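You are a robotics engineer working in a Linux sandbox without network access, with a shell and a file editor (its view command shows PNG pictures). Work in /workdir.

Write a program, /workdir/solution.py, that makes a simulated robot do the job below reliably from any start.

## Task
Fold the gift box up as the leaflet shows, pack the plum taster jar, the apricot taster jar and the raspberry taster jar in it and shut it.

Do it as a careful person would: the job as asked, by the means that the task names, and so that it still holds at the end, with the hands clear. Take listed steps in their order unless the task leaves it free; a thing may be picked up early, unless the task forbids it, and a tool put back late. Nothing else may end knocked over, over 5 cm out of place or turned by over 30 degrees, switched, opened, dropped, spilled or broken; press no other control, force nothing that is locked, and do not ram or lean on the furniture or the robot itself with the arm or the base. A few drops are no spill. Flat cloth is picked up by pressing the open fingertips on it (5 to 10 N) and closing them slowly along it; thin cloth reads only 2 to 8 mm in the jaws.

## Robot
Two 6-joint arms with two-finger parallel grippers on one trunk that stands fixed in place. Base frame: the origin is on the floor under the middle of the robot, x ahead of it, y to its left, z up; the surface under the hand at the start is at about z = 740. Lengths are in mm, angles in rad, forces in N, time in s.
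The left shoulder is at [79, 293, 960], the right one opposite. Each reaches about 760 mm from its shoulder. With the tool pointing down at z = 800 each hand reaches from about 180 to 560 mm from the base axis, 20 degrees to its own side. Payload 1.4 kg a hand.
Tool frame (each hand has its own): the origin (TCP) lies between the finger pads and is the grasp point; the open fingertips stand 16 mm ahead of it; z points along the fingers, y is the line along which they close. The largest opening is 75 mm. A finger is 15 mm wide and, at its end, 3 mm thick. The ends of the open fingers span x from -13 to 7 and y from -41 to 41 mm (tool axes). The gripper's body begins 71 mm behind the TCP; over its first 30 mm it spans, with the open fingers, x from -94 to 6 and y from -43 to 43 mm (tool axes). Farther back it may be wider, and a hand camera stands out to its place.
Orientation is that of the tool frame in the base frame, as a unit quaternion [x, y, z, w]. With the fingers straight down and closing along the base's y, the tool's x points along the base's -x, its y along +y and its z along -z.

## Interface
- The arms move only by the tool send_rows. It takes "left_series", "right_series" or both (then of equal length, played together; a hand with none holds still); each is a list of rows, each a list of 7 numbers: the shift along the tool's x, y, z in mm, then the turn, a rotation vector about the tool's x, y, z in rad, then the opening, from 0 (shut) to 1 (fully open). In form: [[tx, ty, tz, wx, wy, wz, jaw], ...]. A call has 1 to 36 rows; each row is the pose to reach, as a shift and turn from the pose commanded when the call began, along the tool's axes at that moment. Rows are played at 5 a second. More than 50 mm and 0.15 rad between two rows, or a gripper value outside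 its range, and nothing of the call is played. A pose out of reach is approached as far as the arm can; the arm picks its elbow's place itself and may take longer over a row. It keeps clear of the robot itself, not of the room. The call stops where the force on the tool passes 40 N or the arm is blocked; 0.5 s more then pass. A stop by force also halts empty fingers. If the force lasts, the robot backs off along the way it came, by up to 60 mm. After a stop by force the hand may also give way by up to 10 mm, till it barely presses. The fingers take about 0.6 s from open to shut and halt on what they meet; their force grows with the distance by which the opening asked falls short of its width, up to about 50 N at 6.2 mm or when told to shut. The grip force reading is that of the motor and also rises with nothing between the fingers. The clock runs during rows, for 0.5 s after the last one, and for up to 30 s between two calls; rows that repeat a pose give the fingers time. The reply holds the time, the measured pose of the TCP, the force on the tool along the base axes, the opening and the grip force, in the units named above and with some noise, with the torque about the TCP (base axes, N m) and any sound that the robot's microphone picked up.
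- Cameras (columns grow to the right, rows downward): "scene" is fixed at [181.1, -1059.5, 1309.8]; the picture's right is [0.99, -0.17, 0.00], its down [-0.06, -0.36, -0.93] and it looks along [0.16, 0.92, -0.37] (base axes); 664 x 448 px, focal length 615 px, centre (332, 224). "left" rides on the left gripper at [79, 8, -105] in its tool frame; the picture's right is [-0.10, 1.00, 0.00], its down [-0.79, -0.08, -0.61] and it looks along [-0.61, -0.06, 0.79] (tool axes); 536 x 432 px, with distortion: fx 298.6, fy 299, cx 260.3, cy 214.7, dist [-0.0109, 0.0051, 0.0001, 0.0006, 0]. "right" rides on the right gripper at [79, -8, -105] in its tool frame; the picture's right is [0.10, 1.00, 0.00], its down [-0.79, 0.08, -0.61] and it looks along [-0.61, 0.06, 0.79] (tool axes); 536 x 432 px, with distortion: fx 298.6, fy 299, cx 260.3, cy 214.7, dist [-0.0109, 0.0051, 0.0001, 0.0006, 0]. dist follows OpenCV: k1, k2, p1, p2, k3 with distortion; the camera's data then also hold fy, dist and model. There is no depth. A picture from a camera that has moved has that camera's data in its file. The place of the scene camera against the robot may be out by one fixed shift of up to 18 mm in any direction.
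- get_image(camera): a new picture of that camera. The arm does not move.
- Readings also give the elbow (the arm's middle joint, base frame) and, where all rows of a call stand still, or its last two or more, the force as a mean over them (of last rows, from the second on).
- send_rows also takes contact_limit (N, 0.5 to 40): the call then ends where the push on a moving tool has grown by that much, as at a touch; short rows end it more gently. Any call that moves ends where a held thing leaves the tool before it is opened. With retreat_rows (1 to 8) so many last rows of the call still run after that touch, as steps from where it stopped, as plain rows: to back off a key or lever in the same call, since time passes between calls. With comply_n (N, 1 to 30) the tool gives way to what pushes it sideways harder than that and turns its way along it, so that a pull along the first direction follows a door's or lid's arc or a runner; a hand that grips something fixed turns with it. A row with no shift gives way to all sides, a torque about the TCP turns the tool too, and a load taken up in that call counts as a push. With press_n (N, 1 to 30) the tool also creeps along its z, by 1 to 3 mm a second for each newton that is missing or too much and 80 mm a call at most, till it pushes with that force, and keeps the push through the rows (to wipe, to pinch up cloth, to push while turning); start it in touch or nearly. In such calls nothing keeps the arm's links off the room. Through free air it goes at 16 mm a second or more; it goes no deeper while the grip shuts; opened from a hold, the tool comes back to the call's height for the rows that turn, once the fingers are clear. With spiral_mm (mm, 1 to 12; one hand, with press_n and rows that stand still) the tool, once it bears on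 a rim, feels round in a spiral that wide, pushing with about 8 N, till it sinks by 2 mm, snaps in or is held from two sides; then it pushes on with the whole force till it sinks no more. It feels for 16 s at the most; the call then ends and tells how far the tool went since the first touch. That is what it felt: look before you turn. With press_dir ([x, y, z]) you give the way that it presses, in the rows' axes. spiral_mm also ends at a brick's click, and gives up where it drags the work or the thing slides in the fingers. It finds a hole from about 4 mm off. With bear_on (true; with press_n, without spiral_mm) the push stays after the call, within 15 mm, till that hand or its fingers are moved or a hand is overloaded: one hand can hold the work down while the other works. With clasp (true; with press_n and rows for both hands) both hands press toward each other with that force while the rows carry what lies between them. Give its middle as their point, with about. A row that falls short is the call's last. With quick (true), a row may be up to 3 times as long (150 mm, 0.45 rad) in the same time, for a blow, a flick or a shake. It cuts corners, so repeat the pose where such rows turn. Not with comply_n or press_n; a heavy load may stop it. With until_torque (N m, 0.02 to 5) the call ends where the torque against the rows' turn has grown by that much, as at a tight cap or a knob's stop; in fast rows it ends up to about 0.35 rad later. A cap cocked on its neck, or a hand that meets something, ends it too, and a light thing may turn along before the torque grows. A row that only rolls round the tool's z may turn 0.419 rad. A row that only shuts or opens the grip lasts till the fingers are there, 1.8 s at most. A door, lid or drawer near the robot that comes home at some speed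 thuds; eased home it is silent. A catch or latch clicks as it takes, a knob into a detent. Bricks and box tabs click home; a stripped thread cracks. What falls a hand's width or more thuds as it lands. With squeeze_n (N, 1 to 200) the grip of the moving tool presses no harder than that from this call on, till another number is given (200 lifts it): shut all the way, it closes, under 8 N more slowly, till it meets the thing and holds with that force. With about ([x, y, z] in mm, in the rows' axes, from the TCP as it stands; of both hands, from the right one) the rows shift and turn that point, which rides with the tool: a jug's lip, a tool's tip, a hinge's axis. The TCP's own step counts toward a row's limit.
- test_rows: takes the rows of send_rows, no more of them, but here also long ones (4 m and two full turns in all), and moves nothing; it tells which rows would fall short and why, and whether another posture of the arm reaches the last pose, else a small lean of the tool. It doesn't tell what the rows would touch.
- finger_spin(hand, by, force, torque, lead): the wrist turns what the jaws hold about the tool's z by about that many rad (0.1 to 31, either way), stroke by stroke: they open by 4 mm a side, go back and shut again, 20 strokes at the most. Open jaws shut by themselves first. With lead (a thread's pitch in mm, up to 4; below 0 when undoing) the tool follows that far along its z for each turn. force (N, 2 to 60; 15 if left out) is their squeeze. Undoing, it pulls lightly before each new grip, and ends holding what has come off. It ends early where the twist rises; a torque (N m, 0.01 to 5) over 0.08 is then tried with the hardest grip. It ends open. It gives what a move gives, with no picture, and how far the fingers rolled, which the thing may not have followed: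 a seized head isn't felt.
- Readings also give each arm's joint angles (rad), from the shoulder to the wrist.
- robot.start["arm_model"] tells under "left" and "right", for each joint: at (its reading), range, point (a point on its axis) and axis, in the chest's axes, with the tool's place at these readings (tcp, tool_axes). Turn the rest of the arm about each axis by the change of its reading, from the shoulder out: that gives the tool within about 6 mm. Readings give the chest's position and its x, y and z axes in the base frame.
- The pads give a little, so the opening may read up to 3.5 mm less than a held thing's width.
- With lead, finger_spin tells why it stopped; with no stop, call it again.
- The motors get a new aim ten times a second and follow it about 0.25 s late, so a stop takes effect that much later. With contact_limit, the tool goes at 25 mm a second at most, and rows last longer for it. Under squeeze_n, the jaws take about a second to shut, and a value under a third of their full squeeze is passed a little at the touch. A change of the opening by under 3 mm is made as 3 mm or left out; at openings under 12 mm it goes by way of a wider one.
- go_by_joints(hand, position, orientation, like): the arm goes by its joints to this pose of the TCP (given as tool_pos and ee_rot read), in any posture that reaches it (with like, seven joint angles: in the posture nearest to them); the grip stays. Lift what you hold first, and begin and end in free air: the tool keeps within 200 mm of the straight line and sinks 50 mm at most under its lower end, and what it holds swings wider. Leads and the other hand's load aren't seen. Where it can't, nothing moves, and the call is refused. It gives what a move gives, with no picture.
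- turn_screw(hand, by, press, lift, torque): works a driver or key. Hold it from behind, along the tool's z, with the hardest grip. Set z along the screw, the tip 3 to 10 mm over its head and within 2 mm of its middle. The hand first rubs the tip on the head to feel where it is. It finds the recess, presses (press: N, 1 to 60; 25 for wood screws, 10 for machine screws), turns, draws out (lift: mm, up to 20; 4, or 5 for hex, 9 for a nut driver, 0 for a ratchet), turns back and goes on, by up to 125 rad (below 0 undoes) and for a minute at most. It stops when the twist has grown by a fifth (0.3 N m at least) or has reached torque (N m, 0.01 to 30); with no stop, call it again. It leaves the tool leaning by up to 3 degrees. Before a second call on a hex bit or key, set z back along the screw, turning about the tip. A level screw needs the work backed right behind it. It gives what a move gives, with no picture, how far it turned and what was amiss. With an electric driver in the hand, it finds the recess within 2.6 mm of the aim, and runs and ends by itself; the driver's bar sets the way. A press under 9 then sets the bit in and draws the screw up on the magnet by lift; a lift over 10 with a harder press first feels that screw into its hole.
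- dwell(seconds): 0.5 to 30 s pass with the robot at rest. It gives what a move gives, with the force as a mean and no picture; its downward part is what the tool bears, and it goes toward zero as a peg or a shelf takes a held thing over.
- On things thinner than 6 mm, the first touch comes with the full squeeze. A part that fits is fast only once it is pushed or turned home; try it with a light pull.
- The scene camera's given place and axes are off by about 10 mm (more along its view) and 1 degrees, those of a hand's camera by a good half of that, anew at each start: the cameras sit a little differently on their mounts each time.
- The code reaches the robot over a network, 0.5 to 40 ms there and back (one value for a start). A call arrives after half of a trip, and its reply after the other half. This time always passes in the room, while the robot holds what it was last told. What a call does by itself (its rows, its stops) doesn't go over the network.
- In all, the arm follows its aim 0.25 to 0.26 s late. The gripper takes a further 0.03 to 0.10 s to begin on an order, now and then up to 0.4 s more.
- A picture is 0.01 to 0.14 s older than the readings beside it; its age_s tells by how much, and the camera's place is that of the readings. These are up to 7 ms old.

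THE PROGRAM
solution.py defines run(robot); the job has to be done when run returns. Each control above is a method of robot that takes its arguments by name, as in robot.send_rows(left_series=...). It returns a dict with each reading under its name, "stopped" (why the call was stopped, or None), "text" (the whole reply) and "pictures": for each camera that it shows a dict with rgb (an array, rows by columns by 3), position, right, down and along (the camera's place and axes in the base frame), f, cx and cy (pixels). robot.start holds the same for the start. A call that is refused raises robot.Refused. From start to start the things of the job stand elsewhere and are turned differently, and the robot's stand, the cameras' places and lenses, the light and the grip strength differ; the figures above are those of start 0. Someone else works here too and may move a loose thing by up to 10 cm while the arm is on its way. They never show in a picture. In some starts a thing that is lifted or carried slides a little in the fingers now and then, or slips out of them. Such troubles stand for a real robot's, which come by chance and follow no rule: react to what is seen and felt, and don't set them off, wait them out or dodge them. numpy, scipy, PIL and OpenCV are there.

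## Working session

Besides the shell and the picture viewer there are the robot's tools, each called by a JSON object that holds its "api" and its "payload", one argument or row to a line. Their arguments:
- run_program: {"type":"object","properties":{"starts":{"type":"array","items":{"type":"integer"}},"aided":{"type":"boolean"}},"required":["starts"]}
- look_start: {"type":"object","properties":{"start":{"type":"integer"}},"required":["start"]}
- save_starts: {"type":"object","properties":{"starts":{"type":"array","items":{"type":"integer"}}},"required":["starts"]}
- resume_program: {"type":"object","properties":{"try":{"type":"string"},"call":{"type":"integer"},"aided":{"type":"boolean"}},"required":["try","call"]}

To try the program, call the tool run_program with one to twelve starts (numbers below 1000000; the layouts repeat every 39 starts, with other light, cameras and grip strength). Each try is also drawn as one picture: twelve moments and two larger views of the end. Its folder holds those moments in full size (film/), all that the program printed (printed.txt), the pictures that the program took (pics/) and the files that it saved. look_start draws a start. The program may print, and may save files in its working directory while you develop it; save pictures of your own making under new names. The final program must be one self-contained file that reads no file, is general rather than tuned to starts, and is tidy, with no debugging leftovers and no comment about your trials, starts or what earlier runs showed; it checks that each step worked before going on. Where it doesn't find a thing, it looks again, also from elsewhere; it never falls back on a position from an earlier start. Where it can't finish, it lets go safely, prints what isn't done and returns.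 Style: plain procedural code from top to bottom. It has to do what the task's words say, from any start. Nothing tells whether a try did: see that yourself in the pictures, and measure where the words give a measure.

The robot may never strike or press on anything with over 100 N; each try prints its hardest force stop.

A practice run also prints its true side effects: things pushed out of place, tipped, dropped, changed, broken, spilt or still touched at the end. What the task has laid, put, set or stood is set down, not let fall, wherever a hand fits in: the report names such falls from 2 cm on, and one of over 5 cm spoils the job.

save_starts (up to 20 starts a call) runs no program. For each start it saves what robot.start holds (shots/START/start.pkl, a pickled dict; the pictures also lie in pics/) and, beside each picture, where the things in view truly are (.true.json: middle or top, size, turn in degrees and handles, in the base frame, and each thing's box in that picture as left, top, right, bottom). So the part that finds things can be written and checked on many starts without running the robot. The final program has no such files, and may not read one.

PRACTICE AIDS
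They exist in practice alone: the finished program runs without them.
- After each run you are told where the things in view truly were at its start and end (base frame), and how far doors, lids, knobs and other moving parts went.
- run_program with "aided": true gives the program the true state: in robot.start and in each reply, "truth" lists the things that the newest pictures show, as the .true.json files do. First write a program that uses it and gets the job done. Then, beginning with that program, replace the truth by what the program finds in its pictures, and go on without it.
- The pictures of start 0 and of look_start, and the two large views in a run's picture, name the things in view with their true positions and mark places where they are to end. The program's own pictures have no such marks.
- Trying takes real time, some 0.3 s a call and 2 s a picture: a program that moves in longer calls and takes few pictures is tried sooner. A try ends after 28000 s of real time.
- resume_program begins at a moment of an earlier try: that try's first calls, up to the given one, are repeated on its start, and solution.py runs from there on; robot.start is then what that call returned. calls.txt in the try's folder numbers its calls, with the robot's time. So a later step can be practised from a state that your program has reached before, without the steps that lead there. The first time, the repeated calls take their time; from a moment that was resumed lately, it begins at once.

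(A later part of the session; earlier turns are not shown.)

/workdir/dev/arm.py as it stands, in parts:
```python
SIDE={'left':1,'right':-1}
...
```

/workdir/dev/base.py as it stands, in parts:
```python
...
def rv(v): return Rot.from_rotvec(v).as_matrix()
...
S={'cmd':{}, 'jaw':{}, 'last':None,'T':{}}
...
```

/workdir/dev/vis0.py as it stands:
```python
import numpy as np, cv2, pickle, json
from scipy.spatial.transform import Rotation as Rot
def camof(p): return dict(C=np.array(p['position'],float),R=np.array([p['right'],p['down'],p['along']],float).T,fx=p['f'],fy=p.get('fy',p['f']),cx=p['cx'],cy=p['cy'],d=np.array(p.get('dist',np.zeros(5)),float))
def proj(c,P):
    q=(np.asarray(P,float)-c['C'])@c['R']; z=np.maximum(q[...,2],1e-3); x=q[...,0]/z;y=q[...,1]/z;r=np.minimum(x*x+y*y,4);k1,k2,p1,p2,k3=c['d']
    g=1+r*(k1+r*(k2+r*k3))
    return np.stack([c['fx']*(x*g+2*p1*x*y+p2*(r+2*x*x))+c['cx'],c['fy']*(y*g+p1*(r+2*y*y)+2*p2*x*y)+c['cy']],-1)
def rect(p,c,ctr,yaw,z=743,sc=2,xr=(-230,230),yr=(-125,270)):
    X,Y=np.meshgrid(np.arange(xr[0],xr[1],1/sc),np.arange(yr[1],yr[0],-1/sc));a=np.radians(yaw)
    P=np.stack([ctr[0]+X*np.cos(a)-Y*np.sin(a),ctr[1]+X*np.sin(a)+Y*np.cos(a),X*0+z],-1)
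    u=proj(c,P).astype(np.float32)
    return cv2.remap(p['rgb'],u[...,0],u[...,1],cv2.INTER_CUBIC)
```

View /workdir/t.png

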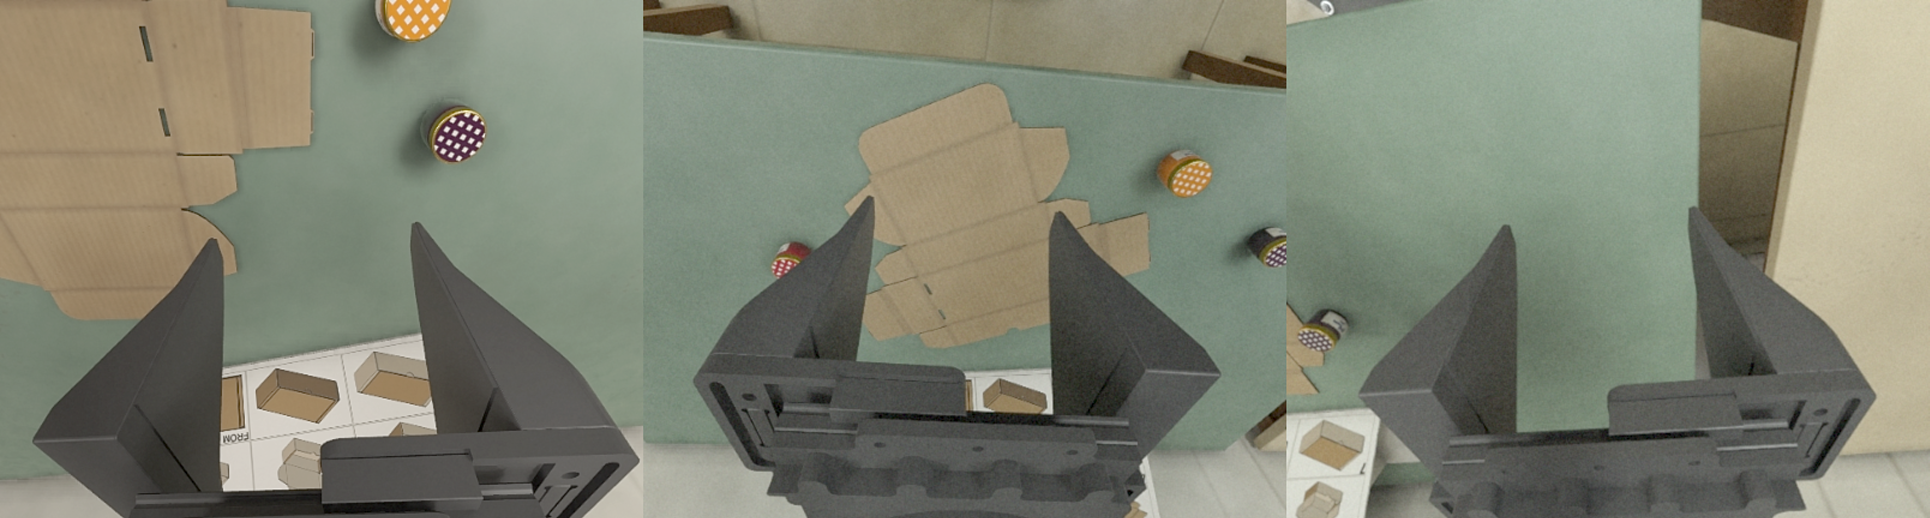

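{"api": "run_program", "payload": {
  "starts": [10],
  "aided": true
}}

```text
start 10: the program ran to its end; ended at 163 s after 139 calls; force stops 0; side effects: none; picture: runs/024_start10/film.png
truly, at the start (base frame, mm): gift box middle [369.0, -13.0, 741.0], turned -93.0 degrees; plum taster jar middle [291.0, 211.0, 758.0], turned 40.0 degrees; gift box inside top [373.0, -13.0, 743.0], turned -93.0 degrees; apricot taster jar middle [475.0, 266.0, 758.0], turned 54.0 degrees; raspberry taster jar middle [398.0, -356.0, 758.0], turned 122.0 degrees; gift box right wall top middle [360.0, -169.0, 741.0], turned to 0.0 degrees (shut 90.0, open 0.0); gift box right inner wall middle [358.0, -199.0, 741.0], turned to 0.0 degrees (shut 90.0, open 0.0); gift box left inner wall middle [381.0, 174.0, 741.0], turned to 0.0 degrees (shut 90.0, open 0.0); gift box right outer wall middle [362.0, -138.0, 741.0], turned to -0.0 degrees (shut 90.0, open 0.0); gift box left wall top middle [379.0, 144.0, 741.0], turned to 0.0 degrees (shut 90.0, open 0.0); gift box left outer wall middle [377.0, 113.0, 741.0], turned to -0.0 degrees (shut 90.0, open 0.0); gift box right front ear middle [282.0, -126.0, 741.0], turned to -0.0 degrees (shut 90.0, open 0.0); gift box left front ear middle [297.0, 111.0, 741.0], turned to -0.0 degrees (shut 90.0, open 0.0); gift box right back ear middle [442.0, -136.0, 741.0], turned to 0.0 degrees (shut 90.0, open 0.0); gift box left back ear middle [457.0, 101.0, 741.0], turned to 0.0 degrees (shut 90.0, open 0.0); gift box right lid wing middle [525.0, -129.0, 741.0], turned to 0.0 degrees (shut 90.0, open 0.0)
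truly, at the end (base frame, mm): gift box middle [369.0, -13.0, 742.0], turned -93.0 degrees; plum taster jar middle [291.0, 211.0, 758.0], turned 40.0 degrees; gift box inside top [373.0, -13.0, 743.0], turned -93.0 degrees; apricot taster jar middle [475.0, 266.0, 758.0], turned 54.0 degrees; raspberry taster jar middle [398.0, -356.0, 758.0], turned 122.0 degrees; gift box right inner wall middle [358.0, -199.0, 742.0], turned to -0.0 degrees (shut 90.0, open 0.0); gift box right wall top middle [360.0, -169.0, 742.0], turned to -0.0 degrees (shut 90.0, open 0.0); gift box left inner wall middle [381.0, 174.0, 742.0], turned to -0.0 degrees (shut 90.0, open 0.0); gift box right front ear middle [282.0, -126.0, 742.0], turned to 0.0 degrees (shut 90.0, open 0.0); gift box right outer wall middle [362.0, -138.0, 742.0], turned to 0.1 degrees (shut 90.0, open 0.0); gift box left wall top middle [379.0, 144.0, 742.0], turned to 0.1 degrees (shut 90.0, open 0.0); gift box left front ear middle [297.0, 111.0, 742.0], turned to 0.0 degrees (shut 90.0, open 0.0); gift box left outer wall middle [377.0, 113.0, 742.0], turned to 0.0 degrees (shut 90.0, open 0.0); gift box right back ear middle [442.0, -136.0, 742.0], turned to 0.1 degrees (shut 90.0, open 0.0); gift box left back ear middle [457.0, 101.0, 742.0], turned to 0.0 degrees (shut 90.0, open 0.0); gift box front wall middle [288.0, -8.0, 742.0], turned to 0.1 degrees (shut 90.0, open 0.0)
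truly, parts that move: gift box right wall top turns from 90 (shut) to 0 (open) degrees: 0 at the start, 0 to 0 on the way, -0 at the end; gift box right inner wall turns from 90 (shut) to 0 (open) degrees: 0 at the start, 0 to 0 on the way, -0 at the end; gift box left inner wall turns from 90 (shut) to 0 (open) degrees: 0 at the start, 0 to 0 on the way, -0 at the end; gift box right outer wall turns from 90 (shut) to 0 (open) degrees: -0 at the start, -0 to 0.1 on the way, 0.1 at the end; gift box left wall top turns from 90 (shut) to 0 (open) degrees: 0 at the start, 0 to 0.1 on the way, 0.1 at the end; gift box left outer wall turns from 90 (shut) to 0 (open) degrees: -0 at the start, -0 to -0 on the way, 0 at the end; gift box right front ear turns from 90 (shut) to 0 (open) degrees: -0 at the start, -0 to -0 on the way, 0 at the end; gift box left front ear turns from 90 (shut) to 0 (open) degrees: -0 at the start, -0 to -0 on the way, 0 at the end
```

```bash
cd /workdir && cat > dev/tips.py <<'EOF'
exec(open('/workdir/dev/vis0.py').read())
from scipy.optimize import least_squares
np.set_printoptions(precision=1,suppress=True,linewidth=200)
def keypts(rgb):
    im=cv2.GaussianBlur(rgb.astype(np.float32),(0,0),.8); g=im.max(2)
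    ref=np.median(g[g>np.percentile(g,50)])
    m=(g<.52*ref).astype(np.uint8); m=cv2.morphologyEx(m,cv2.MORPH_OPEN,np.ones((3,3),np.uint8))
    n,lab=cv2.connectedComponents(m); k=np.bincount(lab[330:,:].ravel())[1:].argmax()+1; ys,xs=np.nonzero(lab==k); out=[]
    for sel in (xs<262,xs>=262):
        y0=ys[sel].min(); q=sel&(ys<=y0+2); out.append((xs[q].mean(),y0-.5))
    for x0,d in ((xs.min(),-.5),(xs.max(),.5)):
        q=abs(xs-x0)<=1; out.append((x0+d,ys[q].mean()))
    return np.array(out)
if __name__=='__main__':
    K=[];C=[]
    for s in range(39):
        d=pickle.load(open(f'/workdir/shots/{s}/start.pkl','rb'))
        for h in ('left','right'):
            p=d['pictures'][h]; c=camof(p); R=Rot.from_quat(d[h+'_ee_rot']).as_matrix(); c['C']=np.array([79,8 if h=='left' else -8,-105.]); c['R']=R.T@c['R']
            K.append(keypts(p['rgb'])); C.append(c)
    K=np.array(K); ok=(K[:,:,0]>2)&(K[:,:,0]<533)
    X0=np.array([[7,-39,16],[7,39,16],[5,-68,-60],[5,68,-60.]])
    def one(c,k,o,X):
        def f(v): return np.r_[((proj(dict(c,C=c['C']+v[:3],R=Rot.from_rotvec(v[3:]).as_matrix()@c['R']),X)-k)*o[:,None]).ravel()/.7,v[:3]/8,v[3:]/.012]
        return least_squares(f,np.zeros(6),loss='soft_l1')
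    X=X0.copy()
    for it in range(6):
        rs=[one(c,k,o,X) for c,k,o in zip(C,K,ok)]; good=np.array([r.cost<8 for r in rs])
        cs=[dict(c,C=c['C']+r.x[:3],R=Rot.from_rotvec(r.x[3:]).as_matrix()@c['R']) for c,r in zip(C,rs)]
        if it<2: good=np.array([r.cost for r in rs])<np.percentile([r.cost for r in rs],60)
        def g(v):
            Y=np.array([[v[0],-v[1],v[2]],[v[0],v[1],v[2]],[v[3],-v[4],v[5]],[v[3],v[4],v[5]]])
            return np.r_[np.concatenate([((proj(c,Y)-k)*o[:,None]).ravel() for c,k,o,gd in zip(cs,K,ok,good) if gd]),(v[:3]-[7,39,16])*3]
        v=least_squares(g,[7,39,16,*X[3]],loss='soft_l1').x; X=np.array([[v[0],-v[1],v[2]],[v[0],v[1],v[2]],[v[3],-v[4],v[5]],[v[3],v[4],v[5]]])
        V=np.array([r.x for r in rs])[good]; print(v,good.sum(),V[:,:3].mean(0),V[:,:3].std(0),np.degrees(V[:,3:].mean(0)),np.degrees(V[:,3:].std(0)),np.median([np.abs(r.fun[:8]).max() for r in rs]))
    print(V[:,:3].min(0),V[:,:3].max(0))
EOF
python3 dev/tips.py
```

```text
Traceback (most recent call last):
  File "/workdir/dev/tips.py", line 20, in <module>
    K.append(keypts(p['rgb'])); C.append(c)
             ~~~~~~^^^^^^^^^^
  File "/workdir/dev/tips.py", line 10, in keypts
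    y0=ys[sel].min(); q=sel&(ys<=y0+2); out.append((xs[q].mean(),y0-.5))
ValueError: zero-size array to reduction operation minimum which has no identity
```

```bash
cd /workdir && python3 - <<'EOF'
s=open('/workdir/dev/tips.py').read()
s=s.replace("k=np.bincount(lab[330:,:].ravel())[1:].argmax()+1; ys,xs=np.nonzero(lab==k); out=[]","c=np.bincount(lab[330:,:].ravel()); c[0]=0; ys,xs=np.nonzero(np.isin(lab,np.nonzero(c>3000)[0])); out=[]")
s=s.replace("        y0=ys[sel].min();","        if not sel.any(): return np.zeros((4,2))\n        y0=ys[sel].min();")
open('/workdir/dev/tips.py','w').write(s)
EOF
python3 dev/tips.py
```

```text
[  9.4  38.4  12.3   4.7  68.2 -59.8] 47 [2.5 2.5 3.9] [5.8 8.3 7.3] [ 0.6 -0.9  0.4] [2.6 2.4 1.8] 7.776759716899469
[ 10.1  38.3  11.3   4.4  68.4 -59.7] 47 [2.8 3.  3.8] [5.6 8.4 7.4] [ 0.8 -0.9  0.5] [2.7 2.4 1.8] 6.269340085082515
[  8.3  39.5  14.2   4.7  68.1 -59.9] 32 [1.8 0.8 1.2] [3.5 3.3 4.3] [ 0.1 -0.4 -0. ] [0.3 0.3 0.4] 6.334954386812209
[  7.3  40.2  15.8   4.9  67.8 -60. ] 32 [1.9 0.9 1. ] [3.5 3.4 4.2] [ 0.1 -0.4 -0. ] [0.3 0.3 0.3] 9.375038962312203
[  7.2  40.3  16.    5.2  67.5 -60.2] 32 [2.  0.9 0.9] [3.5 3.4 4.2] [ 0.1 -0.4 -0. ] [0.3 0.3 0.3] 10.890207829448125
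[  7.3  40.3  16.    5.4  67.3 -60.3] 32 [1.9 0.9 0.9] [3.5 3.4 4.2] [ 0.1 -0.3 -0. ] [0.3 0.3 0.3] 11.500796173481831
[-6.5 -7.2 -8.4] [ 8.5  6.7 12.2]
```

```bash
cd /workdir && cat > dev/tips2.py <<'EOF'
exec(open('/workdir/dev/tips.py').read().replace("__name__=='__main__'","0"))
def camtool(d,h):
    p=d['pictures'][h]; c=camof(p); R=Rot.from_quat(d[h+'_ee_rot']).as_matrix(); c['C']=np.array([79,8 if h=='left' else -8,-105.]); c['R']=R.T@c['R']; return c
X=np.array([[7.2,-39.6,16],[7.2,39.6,16],[5,-67.8,-60],[5,67.8,-60.]])
def ray(c,u):
    n=cv2.undistortPoints(np.array(u,float).reshape(-1,1,2),np.array([[c['fx'],0,c['cx']],[0,c['fy'],c['cy']],[0,0,1]]),c['d'])[:,0]
    return np.c_[n,np.ones(len(n))]@c['R'].T
IN=[];OUT=[]
for s in range(39):
    d=pickle.load(open(f'/workdir/shots/{s}/start.pkl','rb'))
    for h in ('left','right'):
        rgb=d['pictures'][h]['rgb']; k=keypts(rgb); o=(k[:,0]>2)&(k[:,0]<533); c=camtool(d,h)
        if not o.all(): continue
        f=lambda v: np.r_[(proj(dict(c,C=c['C']+v[:3],R=Rot.from_rotvec(v[3:]).as_matrix()@c['R']),X)-k).ravel()/.7,v[:3]/8,v[3:]/.012]
        r=least_squares(f,np.zeros(6))
        if r.cost>5: continue
        c=dict(c,C=c['C']+r.x[:3],R=Rot.from_rotvec(r.x[3:]).as_matrix()@c['R'])
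        g=cv2.GaussianBlur(rgb.astype(np.float32),(0,0),.8).max(2); m=g<.52*np.median(g[g>np.percentile(g,50)])
        for sg,t,cn in ((-1,k[0],k[2]),(1,k[1],k[3])):
            for y in range(int(t[1])+2,int(cn[1])):
                x=int(t[0]+(cn[0]-t[0])*(y-t[1])/(cn[1]-t[1])*.5)
                if not m[y,x]: continue
                a=x
                while a>0 and m[y,a]: a-=1
                b=x
                while b<535 and m[y,b]: b+=1
                i,o_=(b-.5,a+.5) if sg<0 else (a+.5,b-.5)
                v=ray(c,[(i,y),(o_,y)])
                P=c['C']+v[0]*(sg*37.5-c['C'][1])/v[0][1]; IN.append([P[0],P[2],y-t[1]])
                P=c['C']+v[1]*(6.5-c['C'][0])/v[1][0]; OUT.append([P[1]*sg,P[2]])
IN=np.array(IN);OUT=np.array(OUT); print(len(IN))
for z in range(14,-62,-4):
    q=abs(OUT[:,1]-z)<1; print('out',z,np.percentile(OUT[q,0],[25,50,75]))
for y in range(4,110,8):
    q=abs(IN[:,2]-y)<2; print('in',y,np.percentile(IN[q,0],[25,50,75]),np.percentile(IN[q,1],[25,50,75]))
EOF
python3 dev/tips2.py
```

```text
0Traceback (most recent call last):
  File "/workdir/dev/tips2.py", line 33, in <module>
    q=abs(OUT[:,1]-z)<1; print('out',z,np.percentile(OUT[q,0],[25,50,75]))
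          ~~~^^^^^
IndexError: too many indices for array: array is 1-dimensional, but 2 were indexed
```

```bash
cd /workdir && cat > /tmp/a.py <<'EOF'
exec(open('/workdir/dev/tips.py').read().replace("__name__=='__main__'","0"))
for s in (0,1,2,12,26):
    d=pickle.load(open(f'/workdir/shots/{s}/start.pkl','rb'))
    for h in ('left','right'): print(s,keypts(d['pictures'][h]['rgb']).ravel(), np.percentile(d['pictures'][h]['rgb'].max(2),[5,20,30,50,75,95]))
EOF
python3 /tmp/a.py
```

```text
0 [176.8 198.5 346.6 184.5  26.5 366.2 530.5 383. ] [ 26.  43.  82. 100. 119. 146.]
0 [169.9 174.5 342.3 188.5  -0.5 360.  492.5 353.7] [ 31.  51. 108. 128. 155. 184.]
1 [177.7 193.5 336.  180.5  50.5 340.4 488.5 347. ] [ 27.  44.  78.  96. 110. 153.]
1 [164.8 168.5 337.7 182.5  -0.5 343.  478.5 340.7] [ 24.  37.  70. 103. 120. 140.]
2 [190.3 202.5 351.8 188.5  64.5 356.7 517.5 363.4] [ 30.  57.  98. 116. 130. 148.]
2 [170.8 164.5 349.  180.5  -0.5 354.  513.5 343.7] [ 27.  47.  64. 111. 137. 169.]
12 [172.8 196.5 359.2 156.5  40.5 349.2 486.5 352.2] [ 23.  40.  90.  99. 110. 131.]
12 [187.8 163.5 346.5 176.5  42.5 317.5 479.5 308.7] [ 27.  39.  67.  94. 106. 131.]
26 [182.4 186.5 389.8  -0.5  60.5 325.4 489.5 330. ] [ 32.  49.  68. 106. 134. 180.]
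26 [165.3 182.5 348.6 198.5  -0.5 380.2 518.5 390.2] [ 30.  44.  74. 103. 123. 159.]
```

```bash
cd /workdir && python3 - <<'EOF'
s=open('/workdir/dev/tips2.py').read()
s=s.replace("        if not o.all(): continue\n","        w=np.array([1,1,h=='left',h=='right'])[:,None]\n        if not o[w[:,0]>0].all(): continue\n").replace(",X)-k).ravel()/.7",",X)-k).ravel()*np.repeat(w,2)/1.").replace("if r.cost>5: continue","RS.append(np.r_[r.cost,r.x[:3],np.degrees(r.x[3:])])\n        if r.cost>6: continue").replace("IN=[];","RS=[];IN=[];").replace("print(len(IN))","print(len(IN)); RS=np.array(RS); g=RS[:,0]<6; print(g.sum(),len(g),np.median(RS[:,0]),RS[g].mean(0),RS[g].std(0))")
s=s.replace("for sg,t,cn in ((-1,k[0],k[2]),(1,k[1],k[3])):","for sg,t,cn in ((-1,k[0],k[2]),(1,k[1],k[3]))[h=='right':][:1]:")
open('/workdir/dev/tips2.py','w').write(s)
EOF
python3 dev/tips2.py
```

```text
8601
56 72 3.5825952107007257 [ 3.3  4.6  0.5 -1.2  0.  -0.4 -0. ] [1.2 4.5 2.8 5.6 0.4 0.2 0.2]
out 14 [42.5 42.7 42.9]
out 10 [43.3 43.5 43.7]
out 6 [44.1 44.2 44.4]
out 2 [44.8 45.  45.2]
out -2 [45.6 45.8 45.9]
out -6 [46.4 46.5 46.7]
out -10 [47.3 47.5 47.8]
out -14 [48.9 49.2 49.5]
out -18 [50.6 50.9 51.3]
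out -22 [52.3 52.7 52.9]
out -26 [54.2 54.5 54.8]
out -30 [56.  56.3 56.6]
out -34 [57.7 58.  58.3]
out -38 [59.5 59.8 60. ]
out -42 [61.2 61.5 61.8]
out -46 [62.9 63.3 63.6]
out -50 [64.6 64.9 65.2]
out -54 [66.1 66.3 66.4]
out -58 [66.2 66.3 66.5]
in 4 [6.7 7.4 7.8] [11.5 12.1 12.6]
in 12 [1.9 2.5 3.1] [11.4 12.1 12.9]
in 20 [-2.1 -1.6 -1. ] [10.1 11.1 11.9]
in 28 [-4.7 -4.2 -3.7] [7.1 8.  9. ]
in 36 [-7.4 -6.9 -6.4] [4.1 5.  6. ]
in 44 [-10.1  -9.5  -9. ] [1.1 2.2 3.2]
in 52 [-12.6 -12.  -11.5] [-2.  -0.8  0.3]
in 60 [-15.  -14.4 -13.9] [-5.2 -3.8 -2.4]
in 68 [-17.2 -16.5 -16. ] [-8.5 -7.  -5.7]
in 76 [-19.4 -18.7 -18.1] [-11.7 -10.   -8.8]
in 84 [-21.3 -20.7 -20.1] [-14.9 -13.1 -11.9]
in 92 [-23.6 -22.8 -22.1] [-18.  -16.1 -14.8]
in 100 [-25.5 -24.7 -23.9] [-21.1 -19.2 -17.8]
in 108 [-27.5 -26.7 -25.9] [-24.2 -22.3 -20.6]
```

```bash
cd /workdir && sed -i 's/X=np.array(\[\[7.2.*/X=np.array([[3.3,-39.4,16.6],[3.3,39.4,16.6],[0,-67.8,-58.5],[0,67.8,-58.5]])/; s/(6.5-c/(2-c/' dev/tips2.py && python3 dev/tips2.py
```

```text
8757
57 72 2.587352484844314 [ 2.4 -0.2  0.5  0.2  0.  -0.3 -0. ] [1.1 4.5 2.8 5.6 0.3 0.2 0.2]
out 14 [42.7 42.9 43.1]
out 10 [43.5 43.7 43.8]
out 6 [44.3 44.4 44.6]
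out 2 [45.  45.2 45.4]
out -2 [45.7 45.9 46.1]
out -6 [46.5 46.7 46.9]
out -10 [47.6 47.8 48.1]
out -14 [49.3 49.6 49.8]
out -18 [51.  51.3 51.6]
out -22 [52.7 53.  53.3]
out -26 [54.5 54.8 55.1]
out -30 [56.3 56.6 56.9]
out -34 [57.9 58.3 58.6]
out -38 [59.7 60.  60.3]
out -42 [61.4 61.7 62. ]
out -46 [63.1 63.4 63.7]
out -50 [64.7 65.  65.3]
out -54 [65.8 65.9 66. ]
out -58 [65.8 65.9 66.1]
in 4 [2.2 2.8 3.3] [13.  13.6 14.1]
in 12 [-2.6 -2.1 -1.5] [12.9 13.6 14.4]
in 20 [-6.7 -6.2 -5.6] [11.7 12.7 13.4]
in 28 [-9.3 -8.8 -8.3] [ 8.7  9.6 10.5]
in 36 [-12.  -11.5 -11.1] [5.7 6.6 7.7]
in 44 [-14.8 -14.2 -13.7] [2.7 3.9 4.9]
in 52 [-17.3 -16.7 -16.2] [-0.3  0.9  2. ]
in 60 [-19.7 -19.1 -18.7] [-3.5 -2.1 -0.7]
in 68 [-22.  -21.4 -20.8] [-6.8 -5.3 -4. ]
in 76 [-24.2 -23.5 -22.9] [-10.   -8.3  -7. ]
in 84 [-26.2 -25.5 -24.9] [-13.2 -11.3 -10.1]
in 92 [-28.5 -27.6 -27. ] [-16.3 -14.4 -13. ]
in 100 [-30.4 -29.6 -28.8] [-19.3 -17.3 -16. ]
in 108 [-32.4 -31.7 -30.9] [-22.4 -20.5 -18.8]
```

```bash
cd /workdir && cat > dev/vis.py <<'EOF'
def V(*a): return np.array(a,float)
def unit(v): return v/np.maximum(np.linalg.norm(v,axis=-1,keepdims=True),1e-9)
def lens(p):
    return dict(C=V(*p['position']),R=V(p['right'],p['down'],p['along']).T,f=V(p['f'],p.get('fy',p['f'])),c=V(p['cx'],p['cy']),d=V(*p.get('dist',np.zeros(5))))
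def project(cam,P):
    q=(P-cam['C'])@cam['R']; u=q[...,:2]/np.maximum(q[...,2:],5); k1,k2,p1,p2,k3=cam['d']
    x,y=u[...,0],u[...,1]; r=np.minimum(x*x+y*y,3); g=1+r*(k1+r*(k2+r*k3))
    return np.clip(np.stack([x*g+2*p1*x*y+p2*(r+2*x*x),y*g+p1*(r+2*y*y)+2*p2*x*y],-1)*cam['f']+cam['c'],-4000,4000)
def sample(img,u,outside=0):
    w=u.reshape(-1,u.shape[-2],2).astype(np.float32)
    out=cv2.remap(img,w[...,0],w[...,1],cv2.INTER_LINEAR,borderMode=cv2.BORDER_CONSTANT,borderValue=outside)
    return out.reshape(u.shape[:-1]+img.shape[2:])
def find_steps(level,inside,outside,u,n,reach):
    """Along each normal, the offset at which an `inside` pixel run turns into an `outside` one."""
    s=np.arange(-reach-4,reach+4.1,.5); line=u[:,None]+n[:,None]*s[:,None]
    L,A,B=(sample(im,line) for im in (level,inside,outside))
    k=np.arange(8,len(s)-8); mean=lambda X,d:(X[:,k+d*4]+X[:,k+d*6]+X[:,k+d*8])/3
    score=mean(A,-1)*mean(B,1); drop=np.maximum(L[:,k-2]-L[:,k+2],0)
    best=((score>.5)*drop*(1-.4*np.abs(s[k])/reach)).argmax(1); rows=np.arange(len(u))
    good=(score[rows,best]>.5)&(drop[rows,best]>0)
    near=k[best][:,None]+np.arange(-4,5); w=np.maximum(L[rows[:,None],near-1]-L[rows[:,None],near+1],0)**2+1e-9
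    return (w*s[near]).sum(1)/w.sum(1),good
def solve(residual,x,prior,spread,scale):
    """A few Gauss-Newton steps with Cauchy weights; gives the values, their covariance and the residuals."""
    for _ in range(3):
        r=residual(x); J=np.array([(residual(x+d)-r)*1e3 for d in np.diag(spread)/1e3]).T
        w=1/(scale**2+r*r); H=J.T@(J*w[:,None])+np.eye(len(x))
        x=x-spread*np.linalg.solve(H,J.T@(w*r)+(x-prior)/spread)
    return x,np.linalg.inv(H)*np.outer(spread,spread),residual(x)
def along(points,step):
    """Evenly spaced points on a polyline, with their tangents."""
    P,T=[],[]
    for a,b in zip(points,points[1:]):
        n=max(1,round(np.linalg.norm(b-a)/step)); P+=[a+(b-a)*(i+.5)/n for i in range(n)]; T+=[unit(b-a)]*n
    return np.array(P),np.array(T)
def normals(cam,P,T):
    u=project(cam,P); t=unit(project(cam,P+T)-u); return u,np.stack([t[:,1],-t[:,0]],1)
def finger_outline(gap):
    g=gap/2; P,T=[],[]
    edge=V((2,g+27.5,-50),(2,g+19.1,-30),(2,g+10,-9.5),(2,g+7.7,2),(2,g+5.6,13))
    tip=V((3.3,g+3.4,16.6),(3.3,g+1,16.6))
    pad=V((1,g,13.6),(-6.2,g,12.7),(-16.7,g,.9),(-21.4,g,-5.3),(-31.7,g,-20.5))
    for line,step in ((edge,3),(tip,.4),(pad,2.5)):
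        p,t=along(line,step); P+=[p,p*[1,-1,1]]; T+=[-t,t*[1,-1,1]]
    return np.vstack(P),np.vstack(T)
def fit_mount(picture,p,R,gap):
    """The camera's place in the tool frame, from the outline of the open fingers."""
    cam=lens(picture); cam.update(C=R.T@(cam['C']-p),R=R.T@cam['R'])
    moved=lambda v:dict(cam,C=cam['C']+v[:3],R=rv(v[3:])@cam['R'])
    light=cv2.GaussianBlur(picture['rgb'].max(2).astype(np.float32),(0,0),.8)
    P,T=finger_outline(gap); u,n=normals(cam,P,T)
    shifts=np.stack(np.meshgrid(*[np.arange(-21,22,1.5)]*3),-1).reshape(-1,1,3); U=project(cam,P[::3]-shifts)
    contrast=np.clip(sample(np.log(light+5),U+4*n[::3],0)-sample(np.log(light+5),U-4*n[::3],9),-.3,.6).mean(1)
    v=np.r_[shifts[contrast.argmax(),0],0,0,0]
    u,n=normals(moved(v),P,T); limit=np.sqrt(np.median(sample(light,u[None]+5*n))*np.median(sample(light,u[None]-5*n)))
    dark=(light<limit).astype(np.float32)
    for reach in (6,3,2):
        u,n=normals(moved(v),P,T); s,good=find_steps(-light,dark,1-dark,u,n,reach); seen=(u+n*s[:,None])[good]
        v,_,r=solve(lambda x:((project(moved(x),P[good])-seen)*n[good]).sum(1),v,np.zeros(6),V(30,30,30,.006,.006,.006),reach/2)
    return moved(v),(np.abs(r)<1).sum()/len(P)
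def mirror(half): return half+[(-x,y) for x,y in half[::-1]]
def make_panels():
    """name: (parent, a point of its crease, the way it extends from there, outline on the flat blank)."""
    notch=[(10*np.cos(a),-108.7+10*np.sin(a)) for a in np.radians([75,45,20,0])]
    panels={'base':(None,(0,0),(0,0),mirror([(98.3,-54),(98.3,54)])),
        'front':('base',(0,-54),(0,-1),mirror(notch+[(94.9,-108.7),(94.9,-54)])),
        'back':('base',(0,54),(0,1),mirror([(94.9,54),(94.9,109)])),
        'lid':('back',(0,109),(0,1),mirror([(87.1,109),(87.1,213.7)])),
        'tuck':('lid',(0,213.7),(0,1),mirror([(84,213.7),(83,243),(80,252),(76,258),(70,262),(62,264)]))}
    ear=[(94.9,57.5),(141,57.5),(145,62),(145,91),(121,105.5),(94.9,107.5)]
    for s,side in ((-1,'left'),(1,'right')):
        for name,parent,x,outline in [
            ('front ear','front',94.9,[(x,-y) for x,y in ear[::-1]]),('back ear','back',94.9,ear),
            ('wing','lid',87.1,[(87.1,112),(101,116),(116,128),(126,142),(133,156),(133,192),(87.1,208)]),
            ('outer','base',98.3,[(98.3,-55.3),(153.3,-55.3),(153.3,55.3),(98.3,55.3)]),
            ('top',side+' outer',153.3,[(153.3,-52),(160.1,-52),(160.1,52),(153.3,52)]),
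            ('inner',side+' top',160.1,[(160.1,-52),(213,-49),(213,49),(160.1,52)])]:
            panels[side+' '+name]=(parent,(s*x,0),(s,0),[(s*a,b) for a,b in outline[::s]])
    return panels
PANELS=make_panels()
OUTLINES={n:V(*[(x,y,0) for x,y in p[3]+p[3][:1]]) for n,p in PANELS.items()}
RIMS={n:along(o,5) for n,o in OUTLINES.items()}
def folded(angles):
    """Turn and shift of every panel, from the flat blank to the box with these crease angles (degrees)."""
    out={'base':(np.eye(3),np.zeros(3))}
    for name,(parent,(x,y),(dx,dy),_) in list(PANELS.items())[1:]:
        R,t=out[parent]; s,c=np.sin(np.radians(angles.get(name,0))),np.cos(np.radians(angles.get(name,0)))
        K=V((0,0,-dx),(0,0,-dy),(dx,dy,0)); M=np.eye(3)+s*K+(1-c)*K@K; pivot=V(x,y,1.5)
        out[name]=(R@M,t+R@(pivot-M@pivot))
    return out
def card_mask(cam,frames,shape,zoom=2):
    mask=np.zeros((shape[0]*zoom,shape[1]*zoom),np.uint8)
    for name,(R,t) in frames.items():
        o=np.vstack([OUTLINES[name][:1],RIMS[name][0]]) if 0 else OUTLINES[name]
        a,b=(np.round(((project(cam,(o+[0,0,z])@R.T+t)+.5)*zoom-.5)*4).astype(np.int32) for z in (0,3))
        for poly in [a,b]+[np.array([a[i],a[i+1],b[i+1],b[i]]) for i in range(len(o)-1)]: cv2.fillPoly(mask,[poly],1,shift=2)
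    return mask
def silhouette(cam,angles,shape):
    """Points of the panels' rims that lie on the box's silhouette (cam in the box frame)."""
    frames=folded(angles); mask=card_mask(cam,frames,shape); out=[]
    for i,(name,(R,t)) in enumerate(frames.items()):
        P,T=RIMS[name]; u,n=normals(cam,P@R.T+t,T@R.T)
        n*=np.sign(((project(cam,(P+np.cross(T,[0,0,1]))@R.T+t)-u)*n).sum(1))[:,None]
        top=project(cam,(P+[0,0,3])@R.T+t); up=((top-u)*n).sum(1)>0
        P=P+np.outer(up,[0,0,3]); u=np.where(up[:,None],top,u)
        keep=(sample(mask,(u+2*n)[None]*2+.5,1)[0]==0)&(sample(mask,(u+4*n)[None]*2+.5,1)[0]==0)&(((P@R.T+t-cam['C'])@cam['R'][:,2])>25)
        out.append(np.c_[P,u,n,np.full(len(P),i)][keep])
    out=np.vstack(out); return out[:,:3],out[:,3:5],out[:,5:7],out[:,7].astype(int)
def colours(rgb):
    """Which pixels are card and which table, judged against the table's green in this picture."""
    im=cv2.GaussianBlur(rgb.astype(np.float32),(0,0),1.)+3
    a,b=np.log(im[...,0]/im[...,1]),np.log(im[...,2]/im[...,1]); lit=im[...,1]>28
    green=lit&(a-.35*b<.045)&(a+b<-.15); brown=lit&(a-.35*b>.25)
    a0,b0=(np.median(a[green]),np.median(b[green])) if green.mean()>.03 else (np.median(a[brown])-.36,np.median(b[brown])+.19) if brown.any() else (-.12,-.24)
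    a,b=a-a0,b-b0
    table=lit&(a<.12)&(a>-.15)&(np.abs(b)<.14)&(a+b<.17)
    card=lit&(a>.24)&(a<.62)&(b<-.08)&(b>-.5)
    return dict(level=im[...,0]-im[...,1]*np.exp(a0+.18),card=card.astype(np.float32),table=table.astype(np.float32),a=a,b=b,light=im[...,1])
def fit_outline(col,build,x,prior,spread,reaches=(20,12,6,3,2)):
    """Fits the values x, of which build makes a camera in the box frame and the crease angles, to the picture."""
    for reach in reaches:
        cam,angles=build(x); P,u,n,owner=silhouette(cam,angles,col['card'].shape)
        if len(P)<10: return x,np.diag(spread**2),0,0
        s,good=find_steps(col['level'],col['card'],col['table'],u,n,reach)
        P,n,owner,seen=P[good],n[good],owner[good],(u+n*s[:,None])[good]
        def residual(x):
            cam,angles=build(x); F=list(folded(angles).values())
            Q=np.einsum('nij,nj->ni',np.array([f[0] for f in F])[owner],P)+np.array([f[1] for f in F])[owner]
            return ((project(cam,Q)-seen)*n).sum(1)
        x,cov,r=solve(residual,x,prior,spread,max(reach/3,1.5))
    S['fit']=(P,owner,n,seen,r)
    return x,cov,int((np.abs(r)<1.5).sum()),len(u)
EOF
cat > /tmp/a.py <<'EOF'
for f in ('base','arm','vis'): exec(open(f'/workdir/dev/{f}.py').read())
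Q=[];t=time.time()
for s in range(39):
    d=pickle.load(open(f'/workdir/shots/{s}/start.pkl','rb'))
    for h in ('left','right'):
        c,q=fit_mount(d['pictures'][h],V(*d[h+'_tool_pos']),Rot.from_quat(d[h+'_ee_rot']).as_matrix(),d[h+'_opening']); Q.append([q*100,*(c['C']-[79,8*SIDE[h],-105])])
Q=np.array(Q); print(time.time()-t,np.sort(Q[:,0]),Q.mean(0),Q.std(0),Q.min(0),Q.max(0))
EOF
python3 /tmp/a.py
```

```text
4.799329042434692 [77.7 84.  84.  85.1 85.1 85.1 86.2 86.2 86.2 87.2 87.2 87.2 87.2 87.2 87.2 88.3 88.3 88.3 88.3 89.4 89.4 89.4 89.4 90.4 90.4 90.4 91.5 91.5 91.5 91.5 92.6 92.6 92.6 92.6 92.6 92.6 92.6 93.6 93.6
 93.6 93.6 93.6 93.6 93.6 93.6 93.6 94.7 94.7 94.7 94.7 94.7 94.7 94.7 94.7 94.7 94.7 94.7 94.7 95.7 95.7 95.7 95.7 95.7 95.7 95.7 95.7 95.7 96.8 96.8 96.8 96.8 96.8 96.8 96.8 96.8 96.8 97.9 98.9] [92.1  1.   0.6 -0.8] [4.1 4.6 3.2 5.1] [ 77.7  -9.7  -6.6 -15.7] [98.9 11.3  8.  13. ]
```

```bash
cd /workdir; ls; ls dev runs
```

```text
__pycache__
dev
dry.py
ident.pkl
m0.png
m12.png
m24.png
m36.png
mk
pics
runs
shots
solution.py
start0
summ.py
t.png
dev:
a1.py
arm.py
base.py
cams0.pkl
cfit.py
cfit2.py
col.py
coll.pkl
ctl.py
e1.py
e10.py
e11.py
e12.py
e13.py
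e14.py
e15.py
e2.py
e3.py
e4.py
e5.py
e6.py
e7.py
e8.py
geo.py
kin.py
lib0.py
o1.py
prep.py
spheres.pkl
tips.py
tips2.py
truepose.json
vis.py
vis0.py

runs:
002_start1
004_start0
005_start0
006_start0
007_start10
008_start10
009_start30
010_start0
011_start10
012_start30
013_start30
014_start0
015_start0
016_start0
017_start10
018_start10
019_start10
020_start10
021_start10
022_start10
023_start10
024_start10
```

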